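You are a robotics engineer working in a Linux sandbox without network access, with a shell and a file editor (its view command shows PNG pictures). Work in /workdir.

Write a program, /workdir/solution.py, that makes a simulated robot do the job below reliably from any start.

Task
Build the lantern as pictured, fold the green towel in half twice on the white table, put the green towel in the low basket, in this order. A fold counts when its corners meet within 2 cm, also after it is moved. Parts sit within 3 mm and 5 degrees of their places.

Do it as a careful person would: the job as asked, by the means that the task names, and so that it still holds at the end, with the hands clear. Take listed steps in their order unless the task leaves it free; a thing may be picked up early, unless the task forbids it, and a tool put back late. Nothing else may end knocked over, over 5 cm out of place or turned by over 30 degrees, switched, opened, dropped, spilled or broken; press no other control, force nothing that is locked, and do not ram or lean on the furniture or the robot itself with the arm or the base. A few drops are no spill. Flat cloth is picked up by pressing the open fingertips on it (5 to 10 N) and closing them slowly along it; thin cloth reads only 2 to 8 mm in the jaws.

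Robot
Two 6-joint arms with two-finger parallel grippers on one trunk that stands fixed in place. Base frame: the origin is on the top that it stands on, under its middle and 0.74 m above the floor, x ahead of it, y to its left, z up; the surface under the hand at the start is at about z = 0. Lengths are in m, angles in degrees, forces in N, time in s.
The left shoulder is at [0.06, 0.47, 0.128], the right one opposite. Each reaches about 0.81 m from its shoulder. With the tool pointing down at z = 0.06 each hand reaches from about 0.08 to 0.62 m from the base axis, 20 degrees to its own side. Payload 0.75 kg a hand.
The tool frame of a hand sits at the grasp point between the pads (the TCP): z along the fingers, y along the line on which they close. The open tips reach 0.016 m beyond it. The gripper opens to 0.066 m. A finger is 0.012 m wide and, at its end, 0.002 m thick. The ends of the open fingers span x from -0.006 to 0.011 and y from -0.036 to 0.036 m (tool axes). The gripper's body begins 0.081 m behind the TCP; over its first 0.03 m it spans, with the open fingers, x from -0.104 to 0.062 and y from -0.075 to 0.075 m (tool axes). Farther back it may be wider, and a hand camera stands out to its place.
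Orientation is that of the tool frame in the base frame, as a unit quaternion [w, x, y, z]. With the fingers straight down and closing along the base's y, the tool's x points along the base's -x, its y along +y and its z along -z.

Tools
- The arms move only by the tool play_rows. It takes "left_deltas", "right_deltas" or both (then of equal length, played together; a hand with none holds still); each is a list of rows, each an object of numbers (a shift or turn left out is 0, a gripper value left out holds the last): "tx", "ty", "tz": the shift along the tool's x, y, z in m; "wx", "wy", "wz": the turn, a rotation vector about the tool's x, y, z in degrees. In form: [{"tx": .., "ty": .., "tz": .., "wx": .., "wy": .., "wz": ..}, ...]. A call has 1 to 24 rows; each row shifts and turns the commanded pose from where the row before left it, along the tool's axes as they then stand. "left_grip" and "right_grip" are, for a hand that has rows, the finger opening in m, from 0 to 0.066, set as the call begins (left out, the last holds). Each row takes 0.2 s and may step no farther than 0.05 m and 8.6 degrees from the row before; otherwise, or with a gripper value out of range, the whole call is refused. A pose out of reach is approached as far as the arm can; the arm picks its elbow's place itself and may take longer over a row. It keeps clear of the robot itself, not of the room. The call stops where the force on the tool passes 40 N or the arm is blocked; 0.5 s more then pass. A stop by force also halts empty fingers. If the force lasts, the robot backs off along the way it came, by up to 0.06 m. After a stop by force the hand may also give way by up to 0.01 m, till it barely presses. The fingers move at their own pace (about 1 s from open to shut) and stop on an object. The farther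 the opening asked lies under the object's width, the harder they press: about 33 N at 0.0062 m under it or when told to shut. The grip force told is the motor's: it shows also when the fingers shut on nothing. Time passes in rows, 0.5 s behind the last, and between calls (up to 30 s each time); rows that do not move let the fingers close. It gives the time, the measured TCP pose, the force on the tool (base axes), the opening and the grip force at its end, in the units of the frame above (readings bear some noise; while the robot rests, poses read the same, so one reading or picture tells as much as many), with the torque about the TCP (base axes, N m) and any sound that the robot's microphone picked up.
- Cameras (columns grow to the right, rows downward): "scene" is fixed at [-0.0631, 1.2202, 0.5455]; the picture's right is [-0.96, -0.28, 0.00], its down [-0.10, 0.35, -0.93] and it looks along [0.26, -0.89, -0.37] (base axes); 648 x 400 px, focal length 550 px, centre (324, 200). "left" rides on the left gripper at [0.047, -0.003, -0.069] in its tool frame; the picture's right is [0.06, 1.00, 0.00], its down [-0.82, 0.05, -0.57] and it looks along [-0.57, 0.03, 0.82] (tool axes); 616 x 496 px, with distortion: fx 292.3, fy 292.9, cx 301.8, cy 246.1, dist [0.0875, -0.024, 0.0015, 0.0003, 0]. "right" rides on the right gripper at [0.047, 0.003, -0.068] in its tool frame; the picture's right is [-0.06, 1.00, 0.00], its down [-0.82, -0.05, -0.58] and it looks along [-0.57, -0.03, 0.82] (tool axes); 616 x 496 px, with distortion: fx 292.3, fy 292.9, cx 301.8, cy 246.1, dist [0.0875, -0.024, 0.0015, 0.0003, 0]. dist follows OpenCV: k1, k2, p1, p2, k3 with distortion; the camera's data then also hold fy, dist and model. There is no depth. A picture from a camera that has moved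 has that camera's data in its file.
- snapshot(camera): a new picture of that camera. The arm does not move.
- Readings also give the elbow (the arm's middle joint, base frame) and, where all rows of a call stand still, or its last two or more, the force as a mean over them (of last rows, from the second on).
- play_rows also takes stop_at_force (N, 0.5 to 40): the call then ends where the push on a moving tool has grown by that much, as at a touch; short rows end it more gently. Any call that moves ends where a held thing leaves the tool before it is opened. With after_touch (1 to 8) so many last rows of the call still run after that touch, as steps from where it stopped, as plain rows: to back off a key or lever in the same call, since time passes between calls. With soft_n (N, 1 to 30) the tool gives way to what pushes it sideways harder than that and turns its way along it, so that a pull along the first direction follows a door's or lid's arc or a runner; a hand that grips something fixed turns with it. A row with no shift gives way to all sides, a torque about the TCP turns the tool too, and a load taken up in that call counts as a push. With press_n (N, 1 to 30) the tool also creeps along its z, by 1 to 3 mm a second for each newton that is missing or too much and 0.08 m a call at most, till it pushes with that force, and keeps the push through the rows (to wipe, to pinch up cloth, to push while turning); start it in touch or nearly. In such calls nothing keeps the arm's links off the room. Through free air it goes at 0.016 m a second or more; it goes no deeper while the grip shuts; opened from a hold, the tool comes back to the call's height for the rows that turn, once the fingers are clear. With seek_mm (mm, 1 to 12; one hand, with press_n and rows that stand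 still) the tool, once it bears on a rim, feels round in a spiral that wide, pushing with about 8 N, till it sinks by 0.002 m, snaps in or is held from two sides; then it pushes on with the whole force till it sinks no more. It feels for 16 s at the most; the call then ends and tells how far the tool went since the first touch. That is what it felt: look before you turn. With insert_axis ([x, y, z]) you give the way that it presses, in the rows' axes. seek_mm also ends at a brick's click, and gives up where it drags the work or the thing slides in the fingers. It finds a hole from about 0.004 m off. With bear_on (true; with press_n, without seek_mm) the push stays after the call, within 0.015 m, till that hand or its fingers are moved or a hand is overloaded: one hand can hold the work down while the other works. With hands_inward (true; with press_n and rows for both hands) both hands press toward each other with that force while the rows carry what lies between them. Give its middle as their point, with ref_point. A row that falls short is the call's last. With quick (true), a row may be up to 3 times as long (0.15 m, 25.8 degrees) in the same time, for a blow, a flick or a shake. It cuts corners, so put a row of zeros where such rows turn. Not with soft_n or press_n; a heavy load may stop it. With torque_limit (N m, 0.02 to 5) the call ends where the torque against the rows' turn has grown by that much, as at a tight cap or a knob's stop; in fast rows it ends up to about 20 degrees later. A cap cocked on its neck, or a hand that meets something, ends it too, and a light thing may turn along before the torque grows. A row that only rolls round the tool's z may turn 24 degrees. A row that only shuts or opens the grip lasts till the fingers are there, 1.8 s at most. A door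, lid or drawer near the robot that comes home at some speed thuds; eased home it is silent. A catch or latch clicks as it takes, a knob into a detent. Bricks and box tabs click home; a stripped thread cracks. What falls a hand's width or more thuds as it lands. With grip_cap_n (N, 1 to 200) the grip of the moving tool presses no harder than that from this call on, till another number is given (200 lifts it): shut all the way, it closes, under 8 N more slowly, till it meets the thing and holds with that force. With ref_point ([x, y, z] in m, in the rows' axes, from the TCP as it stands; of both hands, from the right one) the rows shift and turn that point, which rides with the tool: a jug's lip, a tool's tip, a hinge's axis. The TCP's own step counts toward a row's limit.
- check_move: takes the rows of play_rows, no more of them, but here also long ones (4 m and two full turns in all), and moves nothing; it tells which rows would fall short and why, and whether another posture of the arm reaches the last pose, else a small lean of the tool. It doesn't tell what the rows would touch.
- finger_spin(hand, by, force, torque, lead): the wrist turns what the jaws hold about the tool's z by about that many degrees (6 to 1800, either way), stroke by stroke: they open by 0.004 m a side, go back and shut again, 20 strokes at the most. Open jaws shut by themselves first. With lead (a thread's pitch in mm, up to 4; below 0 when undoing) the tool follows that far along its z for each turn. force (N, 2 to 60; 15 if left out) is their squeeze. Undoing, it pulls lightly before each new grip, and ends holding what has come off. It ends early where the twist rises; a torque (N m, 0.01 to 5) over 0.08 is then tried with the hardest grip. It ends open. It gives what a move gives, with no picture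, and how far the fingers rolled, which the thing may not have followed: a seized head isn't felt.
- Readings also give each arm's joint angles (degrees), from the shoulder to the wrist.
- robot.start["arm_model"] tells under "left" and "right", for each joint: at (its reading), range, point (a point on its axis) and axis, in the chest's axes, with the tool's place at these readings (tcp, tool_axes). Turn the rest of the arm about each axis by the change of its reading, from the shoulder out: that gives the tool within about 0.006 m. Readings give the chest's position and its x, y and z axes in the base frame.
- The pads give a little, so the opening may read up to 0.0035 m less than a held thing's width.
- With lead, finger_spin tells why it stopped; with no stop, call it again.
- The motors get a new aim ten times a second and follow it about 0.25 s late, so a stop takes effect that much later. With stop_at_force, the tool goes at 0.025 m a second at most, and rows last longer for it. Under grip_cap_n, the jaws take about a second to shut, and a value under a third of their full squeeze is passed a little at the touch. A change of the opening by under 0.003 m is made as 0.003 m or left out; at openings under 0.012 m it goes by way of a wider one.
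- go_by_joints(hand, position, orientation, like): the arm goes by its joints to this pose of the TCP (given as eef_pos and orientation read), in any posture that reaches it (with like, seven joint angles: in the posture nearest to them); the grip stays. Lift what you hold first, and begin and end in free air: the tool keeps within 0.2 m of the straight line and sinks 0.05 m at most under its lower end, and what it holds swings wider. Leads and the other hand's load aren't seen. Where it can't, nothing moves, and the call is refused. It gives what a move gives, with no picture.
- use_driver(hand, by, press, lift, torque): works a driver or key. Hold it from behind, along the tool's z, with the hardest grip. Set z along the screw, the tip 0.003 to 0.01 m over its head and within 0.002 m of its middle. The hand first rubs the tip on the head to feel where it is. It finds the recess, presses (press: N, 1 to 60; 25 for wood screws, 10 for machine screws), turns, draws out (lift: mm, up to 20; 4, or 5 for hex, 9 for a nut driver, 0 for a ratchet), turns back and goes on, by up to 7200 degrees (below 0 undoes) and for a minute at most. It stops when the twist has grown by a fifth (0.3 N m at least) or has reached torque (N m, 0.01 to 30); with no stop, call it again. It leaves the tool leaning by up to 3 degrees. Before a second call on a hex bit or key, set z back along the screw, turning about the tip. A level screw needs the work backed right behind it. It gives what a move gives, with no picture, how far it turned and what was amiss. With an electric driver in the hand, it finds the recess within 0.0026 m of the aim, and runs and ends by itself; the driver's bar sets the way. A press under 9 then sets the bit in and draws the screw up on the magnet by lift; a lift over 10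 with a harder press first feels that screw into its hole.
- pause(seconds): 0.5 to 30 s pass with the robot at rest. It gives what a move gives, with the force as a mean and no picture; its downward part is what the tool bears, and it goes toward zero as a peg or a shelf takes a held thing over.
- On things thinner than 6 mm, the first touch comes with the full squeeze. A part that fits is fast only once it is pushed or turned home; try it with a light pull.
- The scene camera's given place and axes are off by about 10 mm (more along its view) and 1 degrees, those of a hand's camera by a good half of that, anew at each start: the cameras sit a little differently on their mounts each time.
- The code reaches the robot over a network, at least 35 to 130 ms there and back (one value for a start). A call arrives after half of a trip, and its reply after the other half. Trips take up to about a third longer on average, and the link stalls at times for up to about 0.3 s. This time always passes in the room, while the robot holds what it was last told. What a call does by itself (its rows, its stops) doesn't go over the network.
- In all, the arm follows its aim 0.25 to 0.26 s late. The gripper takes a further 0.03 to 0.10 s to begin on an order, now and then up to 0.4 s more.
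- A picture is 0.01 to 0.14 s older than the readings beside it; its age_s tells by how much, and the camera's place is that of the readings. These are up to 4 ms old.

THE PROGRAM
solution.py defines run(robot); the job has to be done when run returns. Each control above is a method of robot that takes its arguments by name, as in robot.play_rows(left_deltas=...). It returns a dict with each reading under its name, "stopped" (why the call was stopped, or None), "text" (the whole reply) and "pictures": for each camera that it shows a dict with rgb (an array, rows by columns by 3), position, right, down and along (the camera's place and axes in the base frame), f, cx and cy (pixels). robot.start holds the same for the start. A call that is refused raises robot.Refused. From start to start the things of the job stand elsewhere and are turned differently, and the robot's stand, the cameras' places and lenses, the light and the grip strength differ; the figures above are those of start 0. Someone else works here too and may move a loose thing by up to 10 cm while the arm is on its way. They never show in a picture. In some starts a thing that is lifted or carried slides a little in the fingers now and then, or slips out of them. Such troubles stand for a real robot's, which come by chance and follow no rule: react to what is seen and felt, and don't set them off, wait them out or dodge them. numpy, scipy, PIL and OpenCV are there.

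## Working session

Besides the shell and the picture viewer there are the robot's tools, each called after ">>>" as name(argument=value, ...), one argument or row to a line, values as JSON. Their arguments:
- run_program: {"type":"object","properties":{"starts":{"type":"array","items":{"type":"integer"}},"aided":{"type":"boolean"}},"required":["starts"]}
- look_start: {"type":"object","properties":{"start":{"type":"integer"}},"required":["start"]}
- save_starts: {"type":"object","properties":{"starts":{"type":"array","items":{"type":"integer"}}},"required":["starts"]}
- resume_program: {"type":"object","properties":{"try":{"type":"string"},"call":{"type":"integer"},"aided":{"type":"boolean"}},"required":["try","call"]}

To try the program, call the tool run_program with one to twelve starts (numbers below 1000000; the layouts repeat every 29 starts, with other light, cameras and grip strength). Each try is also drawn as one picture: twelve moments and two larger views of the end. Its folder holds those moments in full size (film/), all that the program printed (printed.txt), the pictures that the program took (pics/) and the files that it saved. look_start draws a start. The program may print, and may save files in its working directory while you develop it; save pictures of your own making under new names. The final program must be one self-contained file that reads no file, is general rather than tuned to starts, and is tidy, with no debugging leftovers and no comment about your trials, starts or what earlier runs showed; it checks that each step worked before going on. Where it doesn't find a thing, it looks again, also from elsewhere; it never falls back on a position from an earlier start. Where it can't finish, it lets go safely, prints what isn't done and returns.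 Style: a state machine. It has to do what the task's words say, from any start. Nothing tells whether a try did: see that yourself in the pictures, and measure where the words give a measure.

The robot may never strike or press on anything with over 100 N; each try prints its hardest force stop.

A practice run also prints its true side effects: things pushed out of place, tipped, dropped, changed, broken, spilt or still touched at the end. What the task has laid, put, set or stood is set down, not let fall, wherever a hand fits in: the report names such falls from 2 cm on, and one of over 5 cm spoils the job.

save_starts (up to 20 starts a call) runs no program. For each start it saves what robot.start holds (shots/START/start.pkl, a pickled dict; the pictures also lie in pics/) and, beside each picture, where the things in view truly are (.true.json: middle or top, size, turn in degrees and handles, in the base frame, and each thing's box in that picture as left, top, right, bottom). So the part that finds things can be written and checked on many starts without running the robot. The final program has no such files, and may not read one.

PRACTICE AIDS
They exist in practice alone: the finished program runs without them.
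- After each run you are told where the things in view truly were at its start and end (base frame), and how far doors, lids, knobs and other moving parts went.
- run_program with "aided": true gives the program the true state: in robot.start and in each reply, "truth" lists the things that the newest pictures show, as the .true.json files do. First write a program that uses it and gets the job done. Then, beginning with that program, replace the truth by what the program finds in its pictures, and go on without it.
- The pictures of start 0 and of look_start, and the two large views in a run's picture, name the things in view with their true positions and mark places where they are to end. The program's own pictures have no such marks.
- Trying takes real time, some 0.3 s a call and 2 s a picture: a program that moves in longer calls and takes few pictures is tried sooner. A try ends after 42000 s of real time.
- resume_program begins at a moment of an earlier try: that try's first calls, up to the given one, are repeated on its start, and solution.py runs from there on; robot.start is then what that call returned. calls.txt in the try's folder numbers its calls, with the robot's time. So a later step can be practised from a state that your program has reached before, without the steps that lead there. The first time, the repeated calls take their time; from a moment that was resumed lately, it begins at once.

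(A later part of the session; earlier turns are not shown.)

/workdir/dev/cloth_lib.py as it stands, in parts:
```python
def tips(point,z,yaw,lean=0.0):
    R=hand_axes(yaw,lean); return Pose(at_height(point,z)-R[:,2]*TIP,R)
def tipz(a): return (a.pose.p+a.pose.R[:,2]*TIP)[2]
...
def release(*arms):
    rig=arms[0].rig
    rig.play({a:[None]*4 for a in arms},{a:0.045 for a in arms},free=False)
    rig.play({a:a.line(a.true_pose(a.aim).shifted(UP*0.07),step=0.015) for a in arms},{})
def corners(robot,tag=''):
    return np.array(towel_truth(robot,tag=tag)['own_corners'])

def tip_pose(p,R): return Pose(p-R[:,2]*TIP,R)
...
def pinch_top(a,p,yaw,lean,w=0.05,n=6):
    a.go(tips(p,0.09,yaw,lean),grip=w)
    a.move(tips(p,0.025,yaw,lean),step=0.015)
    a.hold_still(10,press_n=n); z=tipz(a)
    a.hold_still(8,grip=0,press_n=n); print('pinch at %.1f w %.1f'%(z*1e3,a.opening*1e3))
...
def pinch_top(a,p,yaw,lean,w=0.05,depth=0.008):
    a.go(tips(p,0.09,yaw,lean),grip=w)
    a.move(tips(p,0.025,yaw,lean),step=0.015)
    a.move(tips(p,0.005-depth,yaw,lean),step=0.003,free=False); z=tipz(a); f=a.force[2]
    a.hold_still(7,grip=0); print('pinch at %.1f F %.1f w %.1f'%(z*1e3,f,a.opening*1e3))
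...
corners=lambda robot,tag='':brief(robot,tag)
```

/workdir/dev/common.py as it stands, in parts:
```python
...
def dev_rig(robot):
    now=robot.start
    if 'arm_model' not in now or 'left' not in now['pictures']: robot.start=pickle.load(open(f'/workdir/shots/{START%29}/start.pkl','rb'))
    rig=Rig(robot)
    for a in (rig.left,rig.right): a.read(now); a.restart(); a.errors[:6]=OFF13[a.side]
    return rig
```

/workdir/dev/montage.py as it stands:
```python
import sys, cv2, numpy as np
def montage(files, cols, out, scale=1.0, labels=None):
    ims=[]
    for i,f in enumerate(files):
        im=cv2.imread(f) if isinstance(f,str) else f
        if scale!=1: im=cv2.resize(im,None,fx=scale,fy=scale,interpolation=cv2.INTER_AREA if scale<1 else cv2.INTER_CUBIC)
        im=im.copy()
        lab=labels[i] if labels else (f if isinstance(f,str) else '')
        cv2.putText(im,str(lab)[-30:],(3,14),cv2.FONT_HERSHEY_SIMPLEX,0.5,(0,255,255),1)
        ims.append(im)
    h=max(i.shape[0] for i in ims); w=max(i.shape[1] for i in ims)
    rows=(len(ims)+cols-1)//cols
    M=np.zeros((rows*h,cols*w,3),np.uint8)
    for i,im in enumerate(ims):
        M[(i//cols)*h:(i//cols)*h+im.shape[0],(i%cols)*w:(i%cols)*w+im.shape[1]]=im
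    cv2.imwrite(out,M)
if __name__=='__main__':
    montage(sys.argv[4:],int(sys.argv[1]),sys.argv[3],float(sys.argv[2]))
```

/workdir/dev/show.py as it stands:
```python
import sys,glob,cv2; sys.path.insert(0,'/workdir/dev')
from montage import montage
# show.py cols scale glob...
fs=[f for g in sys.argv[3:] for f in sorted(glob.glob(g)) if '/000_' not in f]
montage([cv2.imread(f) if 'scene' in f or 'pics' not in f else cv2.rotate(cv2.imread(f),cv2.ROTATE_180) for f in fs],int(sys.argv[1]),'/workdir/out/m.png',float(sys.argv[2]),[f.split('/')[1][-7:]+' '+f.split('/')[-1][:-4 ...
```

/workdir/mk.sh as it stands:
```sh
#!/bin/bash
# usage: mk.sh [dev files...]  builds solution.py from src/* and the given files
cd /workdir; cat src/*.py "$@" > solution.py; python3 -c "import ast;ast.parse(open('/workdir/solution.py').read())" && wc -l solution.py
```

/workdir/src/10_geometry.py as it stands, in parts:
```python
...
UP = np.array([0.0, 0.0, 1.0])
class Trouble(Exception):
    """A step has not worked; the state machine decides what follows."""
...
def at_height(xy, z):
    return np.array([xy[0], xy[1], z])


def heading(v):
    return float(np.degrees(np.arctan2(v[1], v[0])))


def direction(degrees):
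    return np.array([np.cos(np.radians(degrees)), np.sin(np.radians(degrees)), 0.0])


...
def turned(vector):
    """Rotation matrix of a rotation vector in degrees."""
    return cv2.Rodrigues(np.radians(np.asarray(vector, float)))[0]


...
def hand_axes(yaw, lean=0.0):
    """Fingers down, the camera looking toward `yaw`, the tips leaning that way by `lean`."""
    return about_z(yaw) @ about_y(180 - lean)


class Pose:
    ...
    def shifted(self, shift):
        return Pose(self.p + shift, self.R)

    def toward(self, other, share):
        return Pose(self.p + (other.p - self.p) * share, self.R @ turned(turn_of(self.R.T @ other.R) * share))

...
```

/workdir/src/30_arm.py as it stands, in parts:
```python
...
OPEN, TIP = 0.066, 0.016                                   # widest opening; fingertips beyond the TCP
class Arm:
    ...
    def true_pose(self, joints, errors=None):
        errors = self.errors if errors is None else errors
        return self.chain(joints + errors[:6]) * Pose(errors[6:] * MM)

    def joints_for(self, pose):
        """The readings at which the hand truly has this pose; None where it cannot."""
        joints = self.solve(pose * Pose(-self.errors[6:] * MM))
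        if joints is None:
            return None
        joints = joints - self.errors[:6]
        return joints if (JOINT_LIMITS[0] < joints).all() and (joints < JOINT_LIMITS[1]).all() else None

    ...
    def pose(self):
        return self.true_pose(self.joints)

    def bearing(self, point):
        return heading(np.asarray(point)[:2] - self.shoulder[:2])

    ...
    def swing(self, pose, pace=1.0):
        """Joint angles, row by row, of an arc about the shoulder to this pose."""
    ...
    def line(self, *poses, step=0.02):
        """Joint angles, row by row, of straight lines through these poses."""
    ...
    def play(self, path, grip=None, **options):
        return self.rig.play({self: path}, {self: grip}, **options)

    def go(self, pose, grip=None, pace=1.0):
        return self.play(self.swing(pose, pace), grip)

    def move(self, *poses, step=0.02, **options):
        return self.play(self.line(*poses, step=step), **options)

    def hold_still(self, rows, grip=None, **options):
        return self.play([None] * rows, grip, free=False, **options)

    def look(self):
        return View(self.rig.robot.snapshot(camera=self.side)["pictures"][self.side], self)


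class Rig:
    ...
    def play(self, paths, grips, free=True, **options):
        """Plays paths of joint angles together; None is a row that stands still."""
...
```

>>> resume_program(
  try="013_start13",
  call=35,
  aided=true,
)

```text
start 13: the program ran to its end; ended at 100 s after 22 calls; force stops 0; side effects: none; picture: runs/015_start13/film.png
truly, at the start (base frame, m): lantern foot middle [0.314, 0.181, 0.015], turned -98.0 degrees; lantern cup middle [0.3, 0.396, 0.007], turned 127.0 degrees; lantern tealight middle [0.38, 0.299, 0.009], turned 3.0 degrees; lantern glass middle [0.47, 0.228, 0.035], turned -88.0 degrees; lantern band middle [0.474, 0.323, 0.008], turned -30.0 degrees; lantern crown middle [0.202, 0.253, 0.013], turned -41.0 degrees; green towel middle [0.387, -0.113, 0.004], its own corners [[0.254, -0.347, 0.003], [0.395, -0.222, 0.008], [0.505, 0.129, 0.003], [0.418, -0.054, 0.008]], 81% lying open; white table top [0.35, -0.1, 0.0], turned -90.0 degrees; low basket top [0.399, -0.453, 0.004], turned -90.0 degrees; leaflet middle [0.648, -0.105, 0.133], turned -93.0 degrees; low basket middle [0.399, -0.453, 0.034], turned -90.0 degrees; laundry powder box middle [0.7, 0.25, 0.118], turned -90.0 degrees
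truly, at the end (base frame, m): lantern foot middle [0.314, 0.181, 0.015], turned -98.0 degrees; lantern cup middle [0.3, 0.396, 0.007], turned 127.0 degrees; lantern tealight middle [0.38, 0.299, 0.009], turned 3.0 degrees; lantern glass middle [0.47, 0.228, 0.035], turned -88.0 degrees; lantern band middle [0.474, 0.323, 0.008], turned -30.0 degrees; lantern crown middle [0.202, 0.253, 0.013], turned -41.0 degrees; green towel middle [0.319, -0.223, 0.015], its own corners [[0.258, -0.345, 0.003], [0.269, -0.346, 0.01], [0.293, -0.355, 0.026], [0.278, -0.316, 0.021]], 27% lying open; white table top [0.35, -0.1, 0.0], turned -90.0 degrees; low basket top [0.404, -0.47, 0.004], turned -87.0 degrees; leaflet middle [0.648, -0.105, 0.133], turned -93.0 degrees; low basket middle [0.404, -0.47, 0.034], turned -87.0 degrees; laundry powder box middle [0.7, 0.25, 0.118], turned -90.0 degrees; parts bin middle [0.395, -0.66, 0.063], turned -90.0 degrees
 253,-350,3 264,-352,12 206,83,18 186,94,8 top 0.021 0.52
pinch at 5.0 F 8.3 w 8.8
pinched 256,-349,3 267,-351,12 219,92,19 197,101,8 top 0.03 0.51
f0 258,-345,3 269,-345,11 272,-102,160 271,-93,132 top 0.215 0.29
f1 258,-346,3 269,-345,11 277,-259,60 257,-269,51 top 0.096 0.26
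[ 0.324 -0.272  0.074] 0.0054
fold2 258,-345,3 269,-346,10 293,-355,26 278,-316,21 top 0.078 0.27
```

```bash
cd /workdir; python3 dev/show.py 4 0.7 'runs/015_*/pics/*_left.png' 'runs/015_*/pics/*_right.png' 'runs/015_*/pics/*_scene.png'
```

```text
(no output)
```

View /workdir/out/m.png

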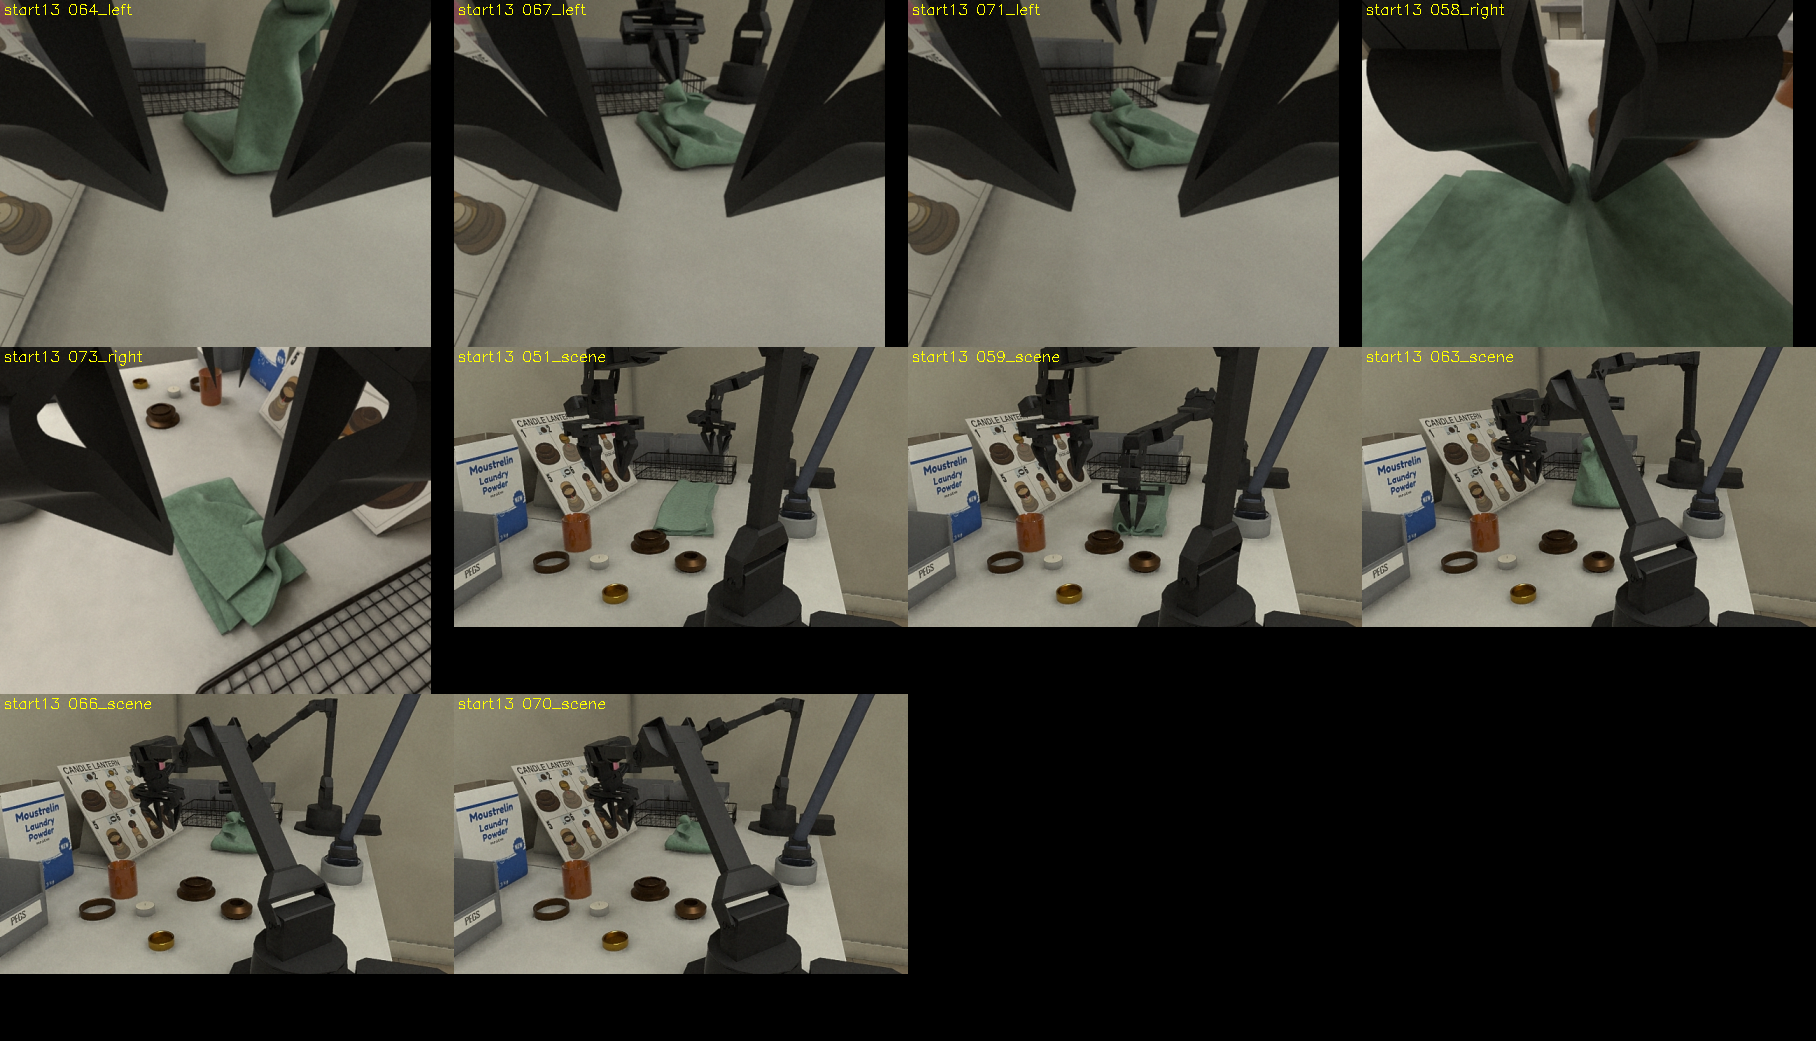

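```bash
cd /workdir; cat > dev/exp_cloth7.py <<'E'
def run(robot):
    rig=dev_rig(robot); L,R=rig.left,rig.right
    rig.play({a:a.line(a.pose.shifted(UP*0.03)) for a in (L,R)},{})
    L.go(Pose([0.35,0.3,0.2],hand_axes(-30)))
    c=corners(robot)
    d=heading(c[3]-c[0]); u,v=direction(d),direction(d-90)
    m=(c[0]+c[3])/2+v*0.078
    pinch_top(R,m,d-90,0,w=0.05); R.look(); corners(robot,'pinched')
    L.go(Pose([0.42,0.17,0.16],hand_axes(-105,35)))
    R.move(tips(m,0.12,d-90),step=0.015); L.look()
    R.move(tips(m,0.25,d-90),step=0.015); L.look(); corners(robot,'up')
    e=np.array([0.45,-0.15,0])
    R.move(tips(e,0.25,90),step=0.012); L.look(); corners(robot,'turned')
    R.move(tips(e,0.21,90),tips(e-[0.1,0,0],0.115,90),step=0.012); L.look(); corners(robot,'half')
    R.move(tips(e-[0.2,0,0],0.025,90),step=0.012); L.look(); corners(robot,'down')
    release(R); corners(robot,'fold2'); L.look(); R.go(Pose([0.3,-0.3,0.22],hand_axes(70))); R.look()
E
./mk.sh dev/common.py dev/cloth_lib.py dev/exp_cloth7.py
```

```text
547 solution.py
```

>>> resume_program(
  try="013_start13",
  call=35,
  aided=true,
)

```text
start 13: the program crashed; ended at 93 s after 15 calls; force stops 0; side effects: fresh towel is still touched; picture: runs/016_start13/film.png
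truly, at the start (base frame, m): lantern foot middle [0.314, 0.181, 0.015], turned -98.0 degrees; lantern cup middle [0.3, 0.396, 0.007], turned 127.0 degrees; lantern tealight middle [0.38, 0.299, 0.009], turned 3.0 degrees; lantern glass middle [0.47, 0.228, 0.035], turned -88.0 degrees; lantern band middle [0.474, 0.323, 0.008], turned -30.0 degrees; lantern crown middle [0.202, 0.253, 0.013], turned -41.0 degrees; green towel middle [0.387, -0.113, 0.004], its own corners [[0.254, -0.347, 0.003], [0.395, -0.222, 0.008], [0.505, 0.129, 0.003], [0.418, -0.054, 0.008]], 81% lying open; white table top [0.35, -0.1, 0.0], turned -90.0 degrees; low basket top [0.399, -0.453, 0.004], turned -90.0 degrees; leaflet middle [0.648, -0.105, 0.133], turned -93.0 degrees; low basket middle [0.399, -0.453, 0.034], turned -90.0 degrees; laundry powder box middle [0.7, 0.25, 0.118], turned -90.0 degrees
truly, at the end (base frame, m): lantern foot middle [0.314, 0.181, 0.015], turned -98.0 degrees; lantern cup middle [0.3, 0.396, 0.007], turned 127.0 degrees; lantern tealight middle [0.38, 0.299, 0.009], turned 3.0 degrees; lantern glass middle [0.47, 0.228, 0.035], turned -88.0 degrees; lantern band middle [0.474, 0.323, 0.008], turned -30.0 degrees; lantern crown middle [0.202, 0.253, 0.013], turned -41.0 degrees; green towel middle [0.312, -0.112, 0.117], its own corners [[0.355, -0.189, 0.003], [0.276, -0.148, 0.03], [0.227, -0.127, 0.064], [0.291, -0.033, 0.003]], 13% lying open; white table top [0.35, -0.1, 0.0], turned -90.0 degrees; low basket top [0.404, -0.47, 0.004], turned -87.0 degrees; laundry powder box middle [0.7, 0.25, 0.118], turned -90.0 degrees; leaflet middle [0.648, -0.105, 0.133], turned -93.0 degrees; parts bin middle [0.65, 0.46, 0.063], turned -90.0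 degrees; low basket middle [0.404, -0.47, 0.034], turned -87.0 degrees
 253,-350,3 264,-352,12 206,83,18 186,94,8 top 0.021 0.52
pinch at 3.0 F 14.5 w 5.4
pinched 252,-329,3 262,-328,10 210,64,18 191,76,8 top 0.038 0.47
up 355,-189,3 277,-149,30 227,-128,64 291,-33,3 top 0.271 0.13
Traceback (most recent call last):
  File "solution.py", line 544, in run
    R.move(tips(e,0.25,90),step=0.012); L.look(); corners(robot,'turned')
    ~~~~~~^^^^^^^^^^^^^^^^^^^^^^^^^^^^
  File "solution.py", line 403, in move
    return self.play(self.line(*poses, step=step), **options)
                     ~~~~~~~~~^^^^^^^^^^^^^^^^^^^
  File "solution.py", line 359, in line
    path += [self.needs(start.toward(pose, (i + 1) / count)) for i in range(count)]
             ~~~~~~~~~~^^^^^^^^^^^^^^^^^^^^^^^^^^^^^^^^^^^^^
  File "solution.py", line 336, in needs
    raise Trouble(f"the {self.side} hand cannot reach {pose.p.round(3)}")
<run_path>.Trouble: the right hand cannot reach [ 0.45  -0.15   0.266]
```

```bash
cd /workdir; python3 dev/show.py 4 0.7 'runs/016_*/pics/*_left.png' 'runs/016_*/pics/*_right.png'
```

```text
(no output)
```

View /workdir/out/m.png

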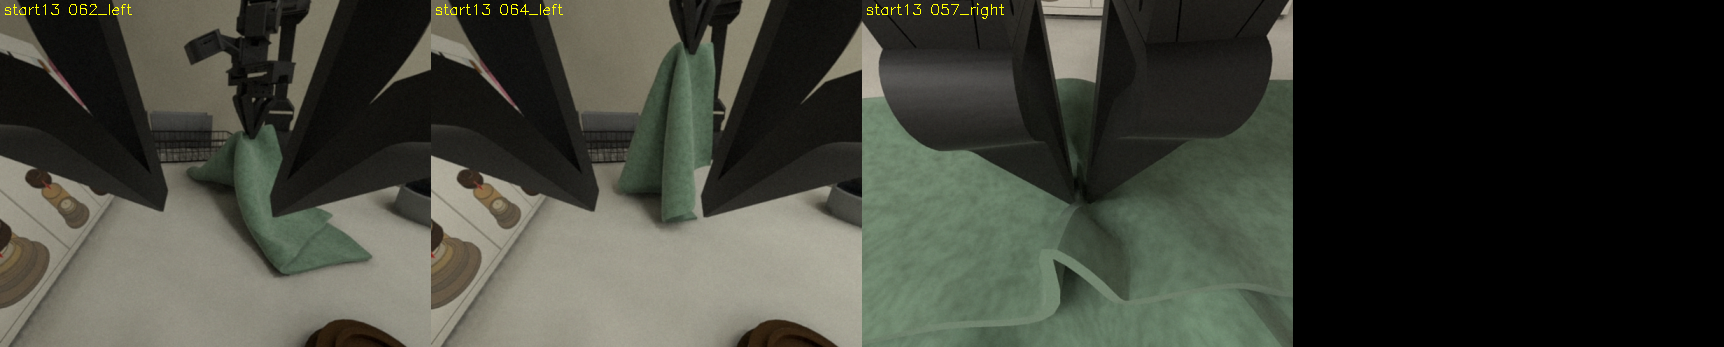

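```bash
cd /workdir; cat >> dev/cloth_lib.py <<'E'
def within_reach(a,p,R):
    for extra in range(0,60,1):
        P=tip_pose(p,turned(direction(a.bearing(p)-90)*extra)@R); q=a.joints_for(P)
        if q is not None and q[2]>36: return q
    raise Trouble('reach')
def track(a,stops,step=0.025,counts=None):
    """stops: (tips, R)"""
    P=a.true_pose(a.aim); last=Pose(P.p+P.R[:,2]*TIP,P.R); out=[]
    for (p,R),n in zip(stops,counts):
        goal=Pose(p,R)
        out+=[within_reach(a,x.p,x.R) for x in (last.toward(goal,(i+1)/n) for i in range(n))]; last=goal
    return out
def tip_at(a): return (a.pose.p+a.pose.R[:,2]*TIP)*1e3
def straddle(a,corner,out,yaw,lean,upper,inset=0.015,w=0.05,want=0.002):
    p=corner-direction(out)*inset
    a.go(tips(p,0.09,yaw,lean),grip=w)
    a.move(tips(p,0.035,yaw,lean),step=0.015)
    a.move(tips(p,(0.004 if upper==2 else -0.003),yaw,lean),step=0.003,free=False); z0=tipz(a); f=a.force[2]
    for rise in ((0.002,0.0005,-0.002) if upper else (-0.003,-0.006)):
        a.move(tips(p,z0+rise,yaw,lean),step=0.001,free=False); z1=tipz(a)
        a.hold_still(6,grip=0)
        print(a.side,'touch %.1f F %.1f, shut at %.1f, w %.1f'%(z0*1e3,f,z1*1e3,a.opening*1e3))
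        if a.opening>want: return p
        a.play(a.line(tips(p,z0+0.012,yaw,lean))+[None]*3,grip=w)
    raise Trouble('no grip')
E
cat > dev/exp_cloth8.py <<'E'
def run(robot):
    rig=dev_rig(robot); L,R=rig.left,rig.right
    rig.play({a:a.line(a.pose.shifted(UP*0.03)) for a in (L,R)},{})
    c=corners(robot)
    d=heading(c[3]-c[0]); u,v=direction(d),direction(d-90)
    pl=straddle(L,c[3],d+55,d+45,-20,False,inset=0.03,w=0.066); L.look()
    pr=straddle(R,c[3]+v*0.15,d-45,d-45,20,False,inset=0.02,w=0.06); R.look(); corners(robot,'pinched')
    def both(s,z,trail,n):
        T=turned(direction(d-90)*trail)
        r=rig.play({L:track(L,[(at_height(pl+u*s,z),T@hand_axes(d+45,-20))],counts=[n]),R:track(R,[(at_height(pr+u*s,z),T@hand_axes(d-45,10))],counts=[n])},{})
        print(tip_at(L),tip_at(R),L.opening,R.opening,r['stopped'],[k for k in r if 'reach' in k]); corners(robot,'at %.2f'%s)
    both(0.02,0.1,0,5); both(0.09,0.19,10,7); both(-0.01,0.2,20,6); both(-0.15,0.06,40,9)
    release(L,R); corners(robot,'rough'); L.look(); R.look()
    rig.play({L:L.swing(Pose([0.3,0.25,0.2],hand_axes(-80))),R:R.swing(Pose([0.28,-0.16,0.16],hand_axes(80)))},{L:0.066,R:0.066}); R.look(); L.look()
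E
./mk.sh dev/common.py dev/cloth_lib.py dev/exp_cloth8.py
```

```text
570 solution.py
```

>>> resume_program(
  try="013_start13",
  call=35,
  aided=true,
)

```text
start 13: the program crashed; ended at 118 s after 27 calls; force stops 0; side effects: none; picture: runs/017_start13/film.png
truly, at the start (base frame, m): lantern foot middle [0.314, 0.181, 0.015], turned -98.0 degrees; lantern cup middle [0.3, 0.396, 0.007], turned 127.0 degrees; lantern tealight middle [0.38, 0.299, 0.009], turned 3.0 degrees; lantern glass middle [0.47, 0.228, 0.035], turned -88.0 degrees; lantern band middle [0.474, 0.323, 0.008], turned -30.0 degrees; lantern crown middle [0.202, 0.253, 0.013], turned -41.0 degrees; green towel middle [0.387, -0.113, 0.004], its own corners [[0.254, -0.347, 0.003], [0.395, -0.222, 0.008], [0.505, 0.129, 0.003], [0.418, -0.054, 0.008]], 81% lying open; white table top [0.35, -0.1, 0.0], turned -90.0 degrees; low basket top [0.399, -0.453, 0.004], turned -90.0 degrees; leaflet middle [0.648, -0.105, 0.133], turned -93.0 degrees; low basket middle [0.399, -0.453, 0.034], turned -90.0 degrees; laundry powder box middle [0.7, 0.25, 0.118], turned -90.0 degrees
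truly, at the end (base frame, m): lantern foot middle [0.314, 0.181, 0.015], turned -98.0 degrees; lantern cup middle [0.3, 0.396, 0.007], turned 127.0 degrees; lantern tealight middle [0.38, 0.299, 0.009], turned 3.0 degrees; lantern glass middle [0.47, 0.228, 0.035], turned -88.0 degrees; lantern band middle [0.474, 0.323, 0.008], turned -30.0 degrees; lantern crown middle [0.202, 0.253, 0.013], turned -41.0 degrees; green towel middle [0.269, -0.038, 0.013], its own corners [[0.206, -0.172, 0.003], [0.217, -0.173, 0.011], [0.25, -0.145, 0.019], [0.214, -0.133, 0.015]], 29% lying open; low basket top [0.404, -0.47, 0.004], turned -87.0 degrees; leaflet middle [0.648, -0.105, 0.133], turned -93.0 degrees; low basket middle [0.404, -0.47, 0.034], turned -87.0 degrees
 253,-350,3 264,-352,12 206,83,18 186,94,8 top 0.021 0.52
left touch 3.7 F 12.7, shut at 4.7, w 6.1
right touch 2.4 F 8.8, shut at 4.1, w 2.0
right touch 2.4 F 8.8, shut at 2.6, w 4.4
pinched 248,-341,3 259,-342,11 213,81,26 196,93,21 top 0.029 0.47
[213.099 102.277  98.36 ] [313.365 123.194  97.09 ] 0.0061 0.0044 None []
at 0.02 235,-301,3 246,-302,10 208,104,119 191,116,114 top 0.121 0.45
[199.395 169.621 190.284] [302.657 191.067 190.186] 0.006 0.0032 None []
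at 0.09 206,-172,3 217,-173,10 195,168,213 177,180,209 top 0.213 0.38
[218.035  72.315 198.708] [323.432  91.517 201.162] 0.006 0.0032 None []
at -0.01 206,-172,3 217,-173,10 214,67,219 196,79,219 top 0.219 0.29
[239.044 -66.626  61.642] [344.786 -46.071  62.333] 0.006 0.0031 None []
at -0.15 206,-172,3 217,-173,10 235,-71,81 217,-59,79 top 0.081 0.28
Traceback (most recent call last):
  File "solution.py", line 569, in run
    release(L,R); corners(robot,'rough'); L.look(); R.look()
    ~~~~~~~^^^^^
  File "solution.py", line 498, in release
    rig.play({a:a.line(a.true_pose(a.aim).shifted(UP*0.07),step=0.015) for a in arms},{})
                ~~~~~~^^^^^^^^^^^^^^^^^^^^^^^^^^^^^^^^^^^^^^^^^^^^^^^^
  File "solution.py", line 359, in line
    path += [self.needs(start.toward(pose, (i + 1) / count)) for i in range(count)]
             ~~~~~~~~~~^^^^^^^^^^^^^^^^^^^^^^^^^^^^^^^^^^^^^
  File "solution.py", line 336, in needs
    raise Trouble(f"the {self.side} hand cannot reach {pose.p.round(3)}")
<run_path>.Trouble: the left hand cannot reach [ 0.231 -0.069  0.131]
```

```bash
cd /workdir; python3 dev/show.py 4 0.65 'runs/017_*/pics/*_left.png' 'runs/017_*/pics/*_right.png' 'runs/017_*/pics/*_scene.png'
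```

```text
(no output)
```

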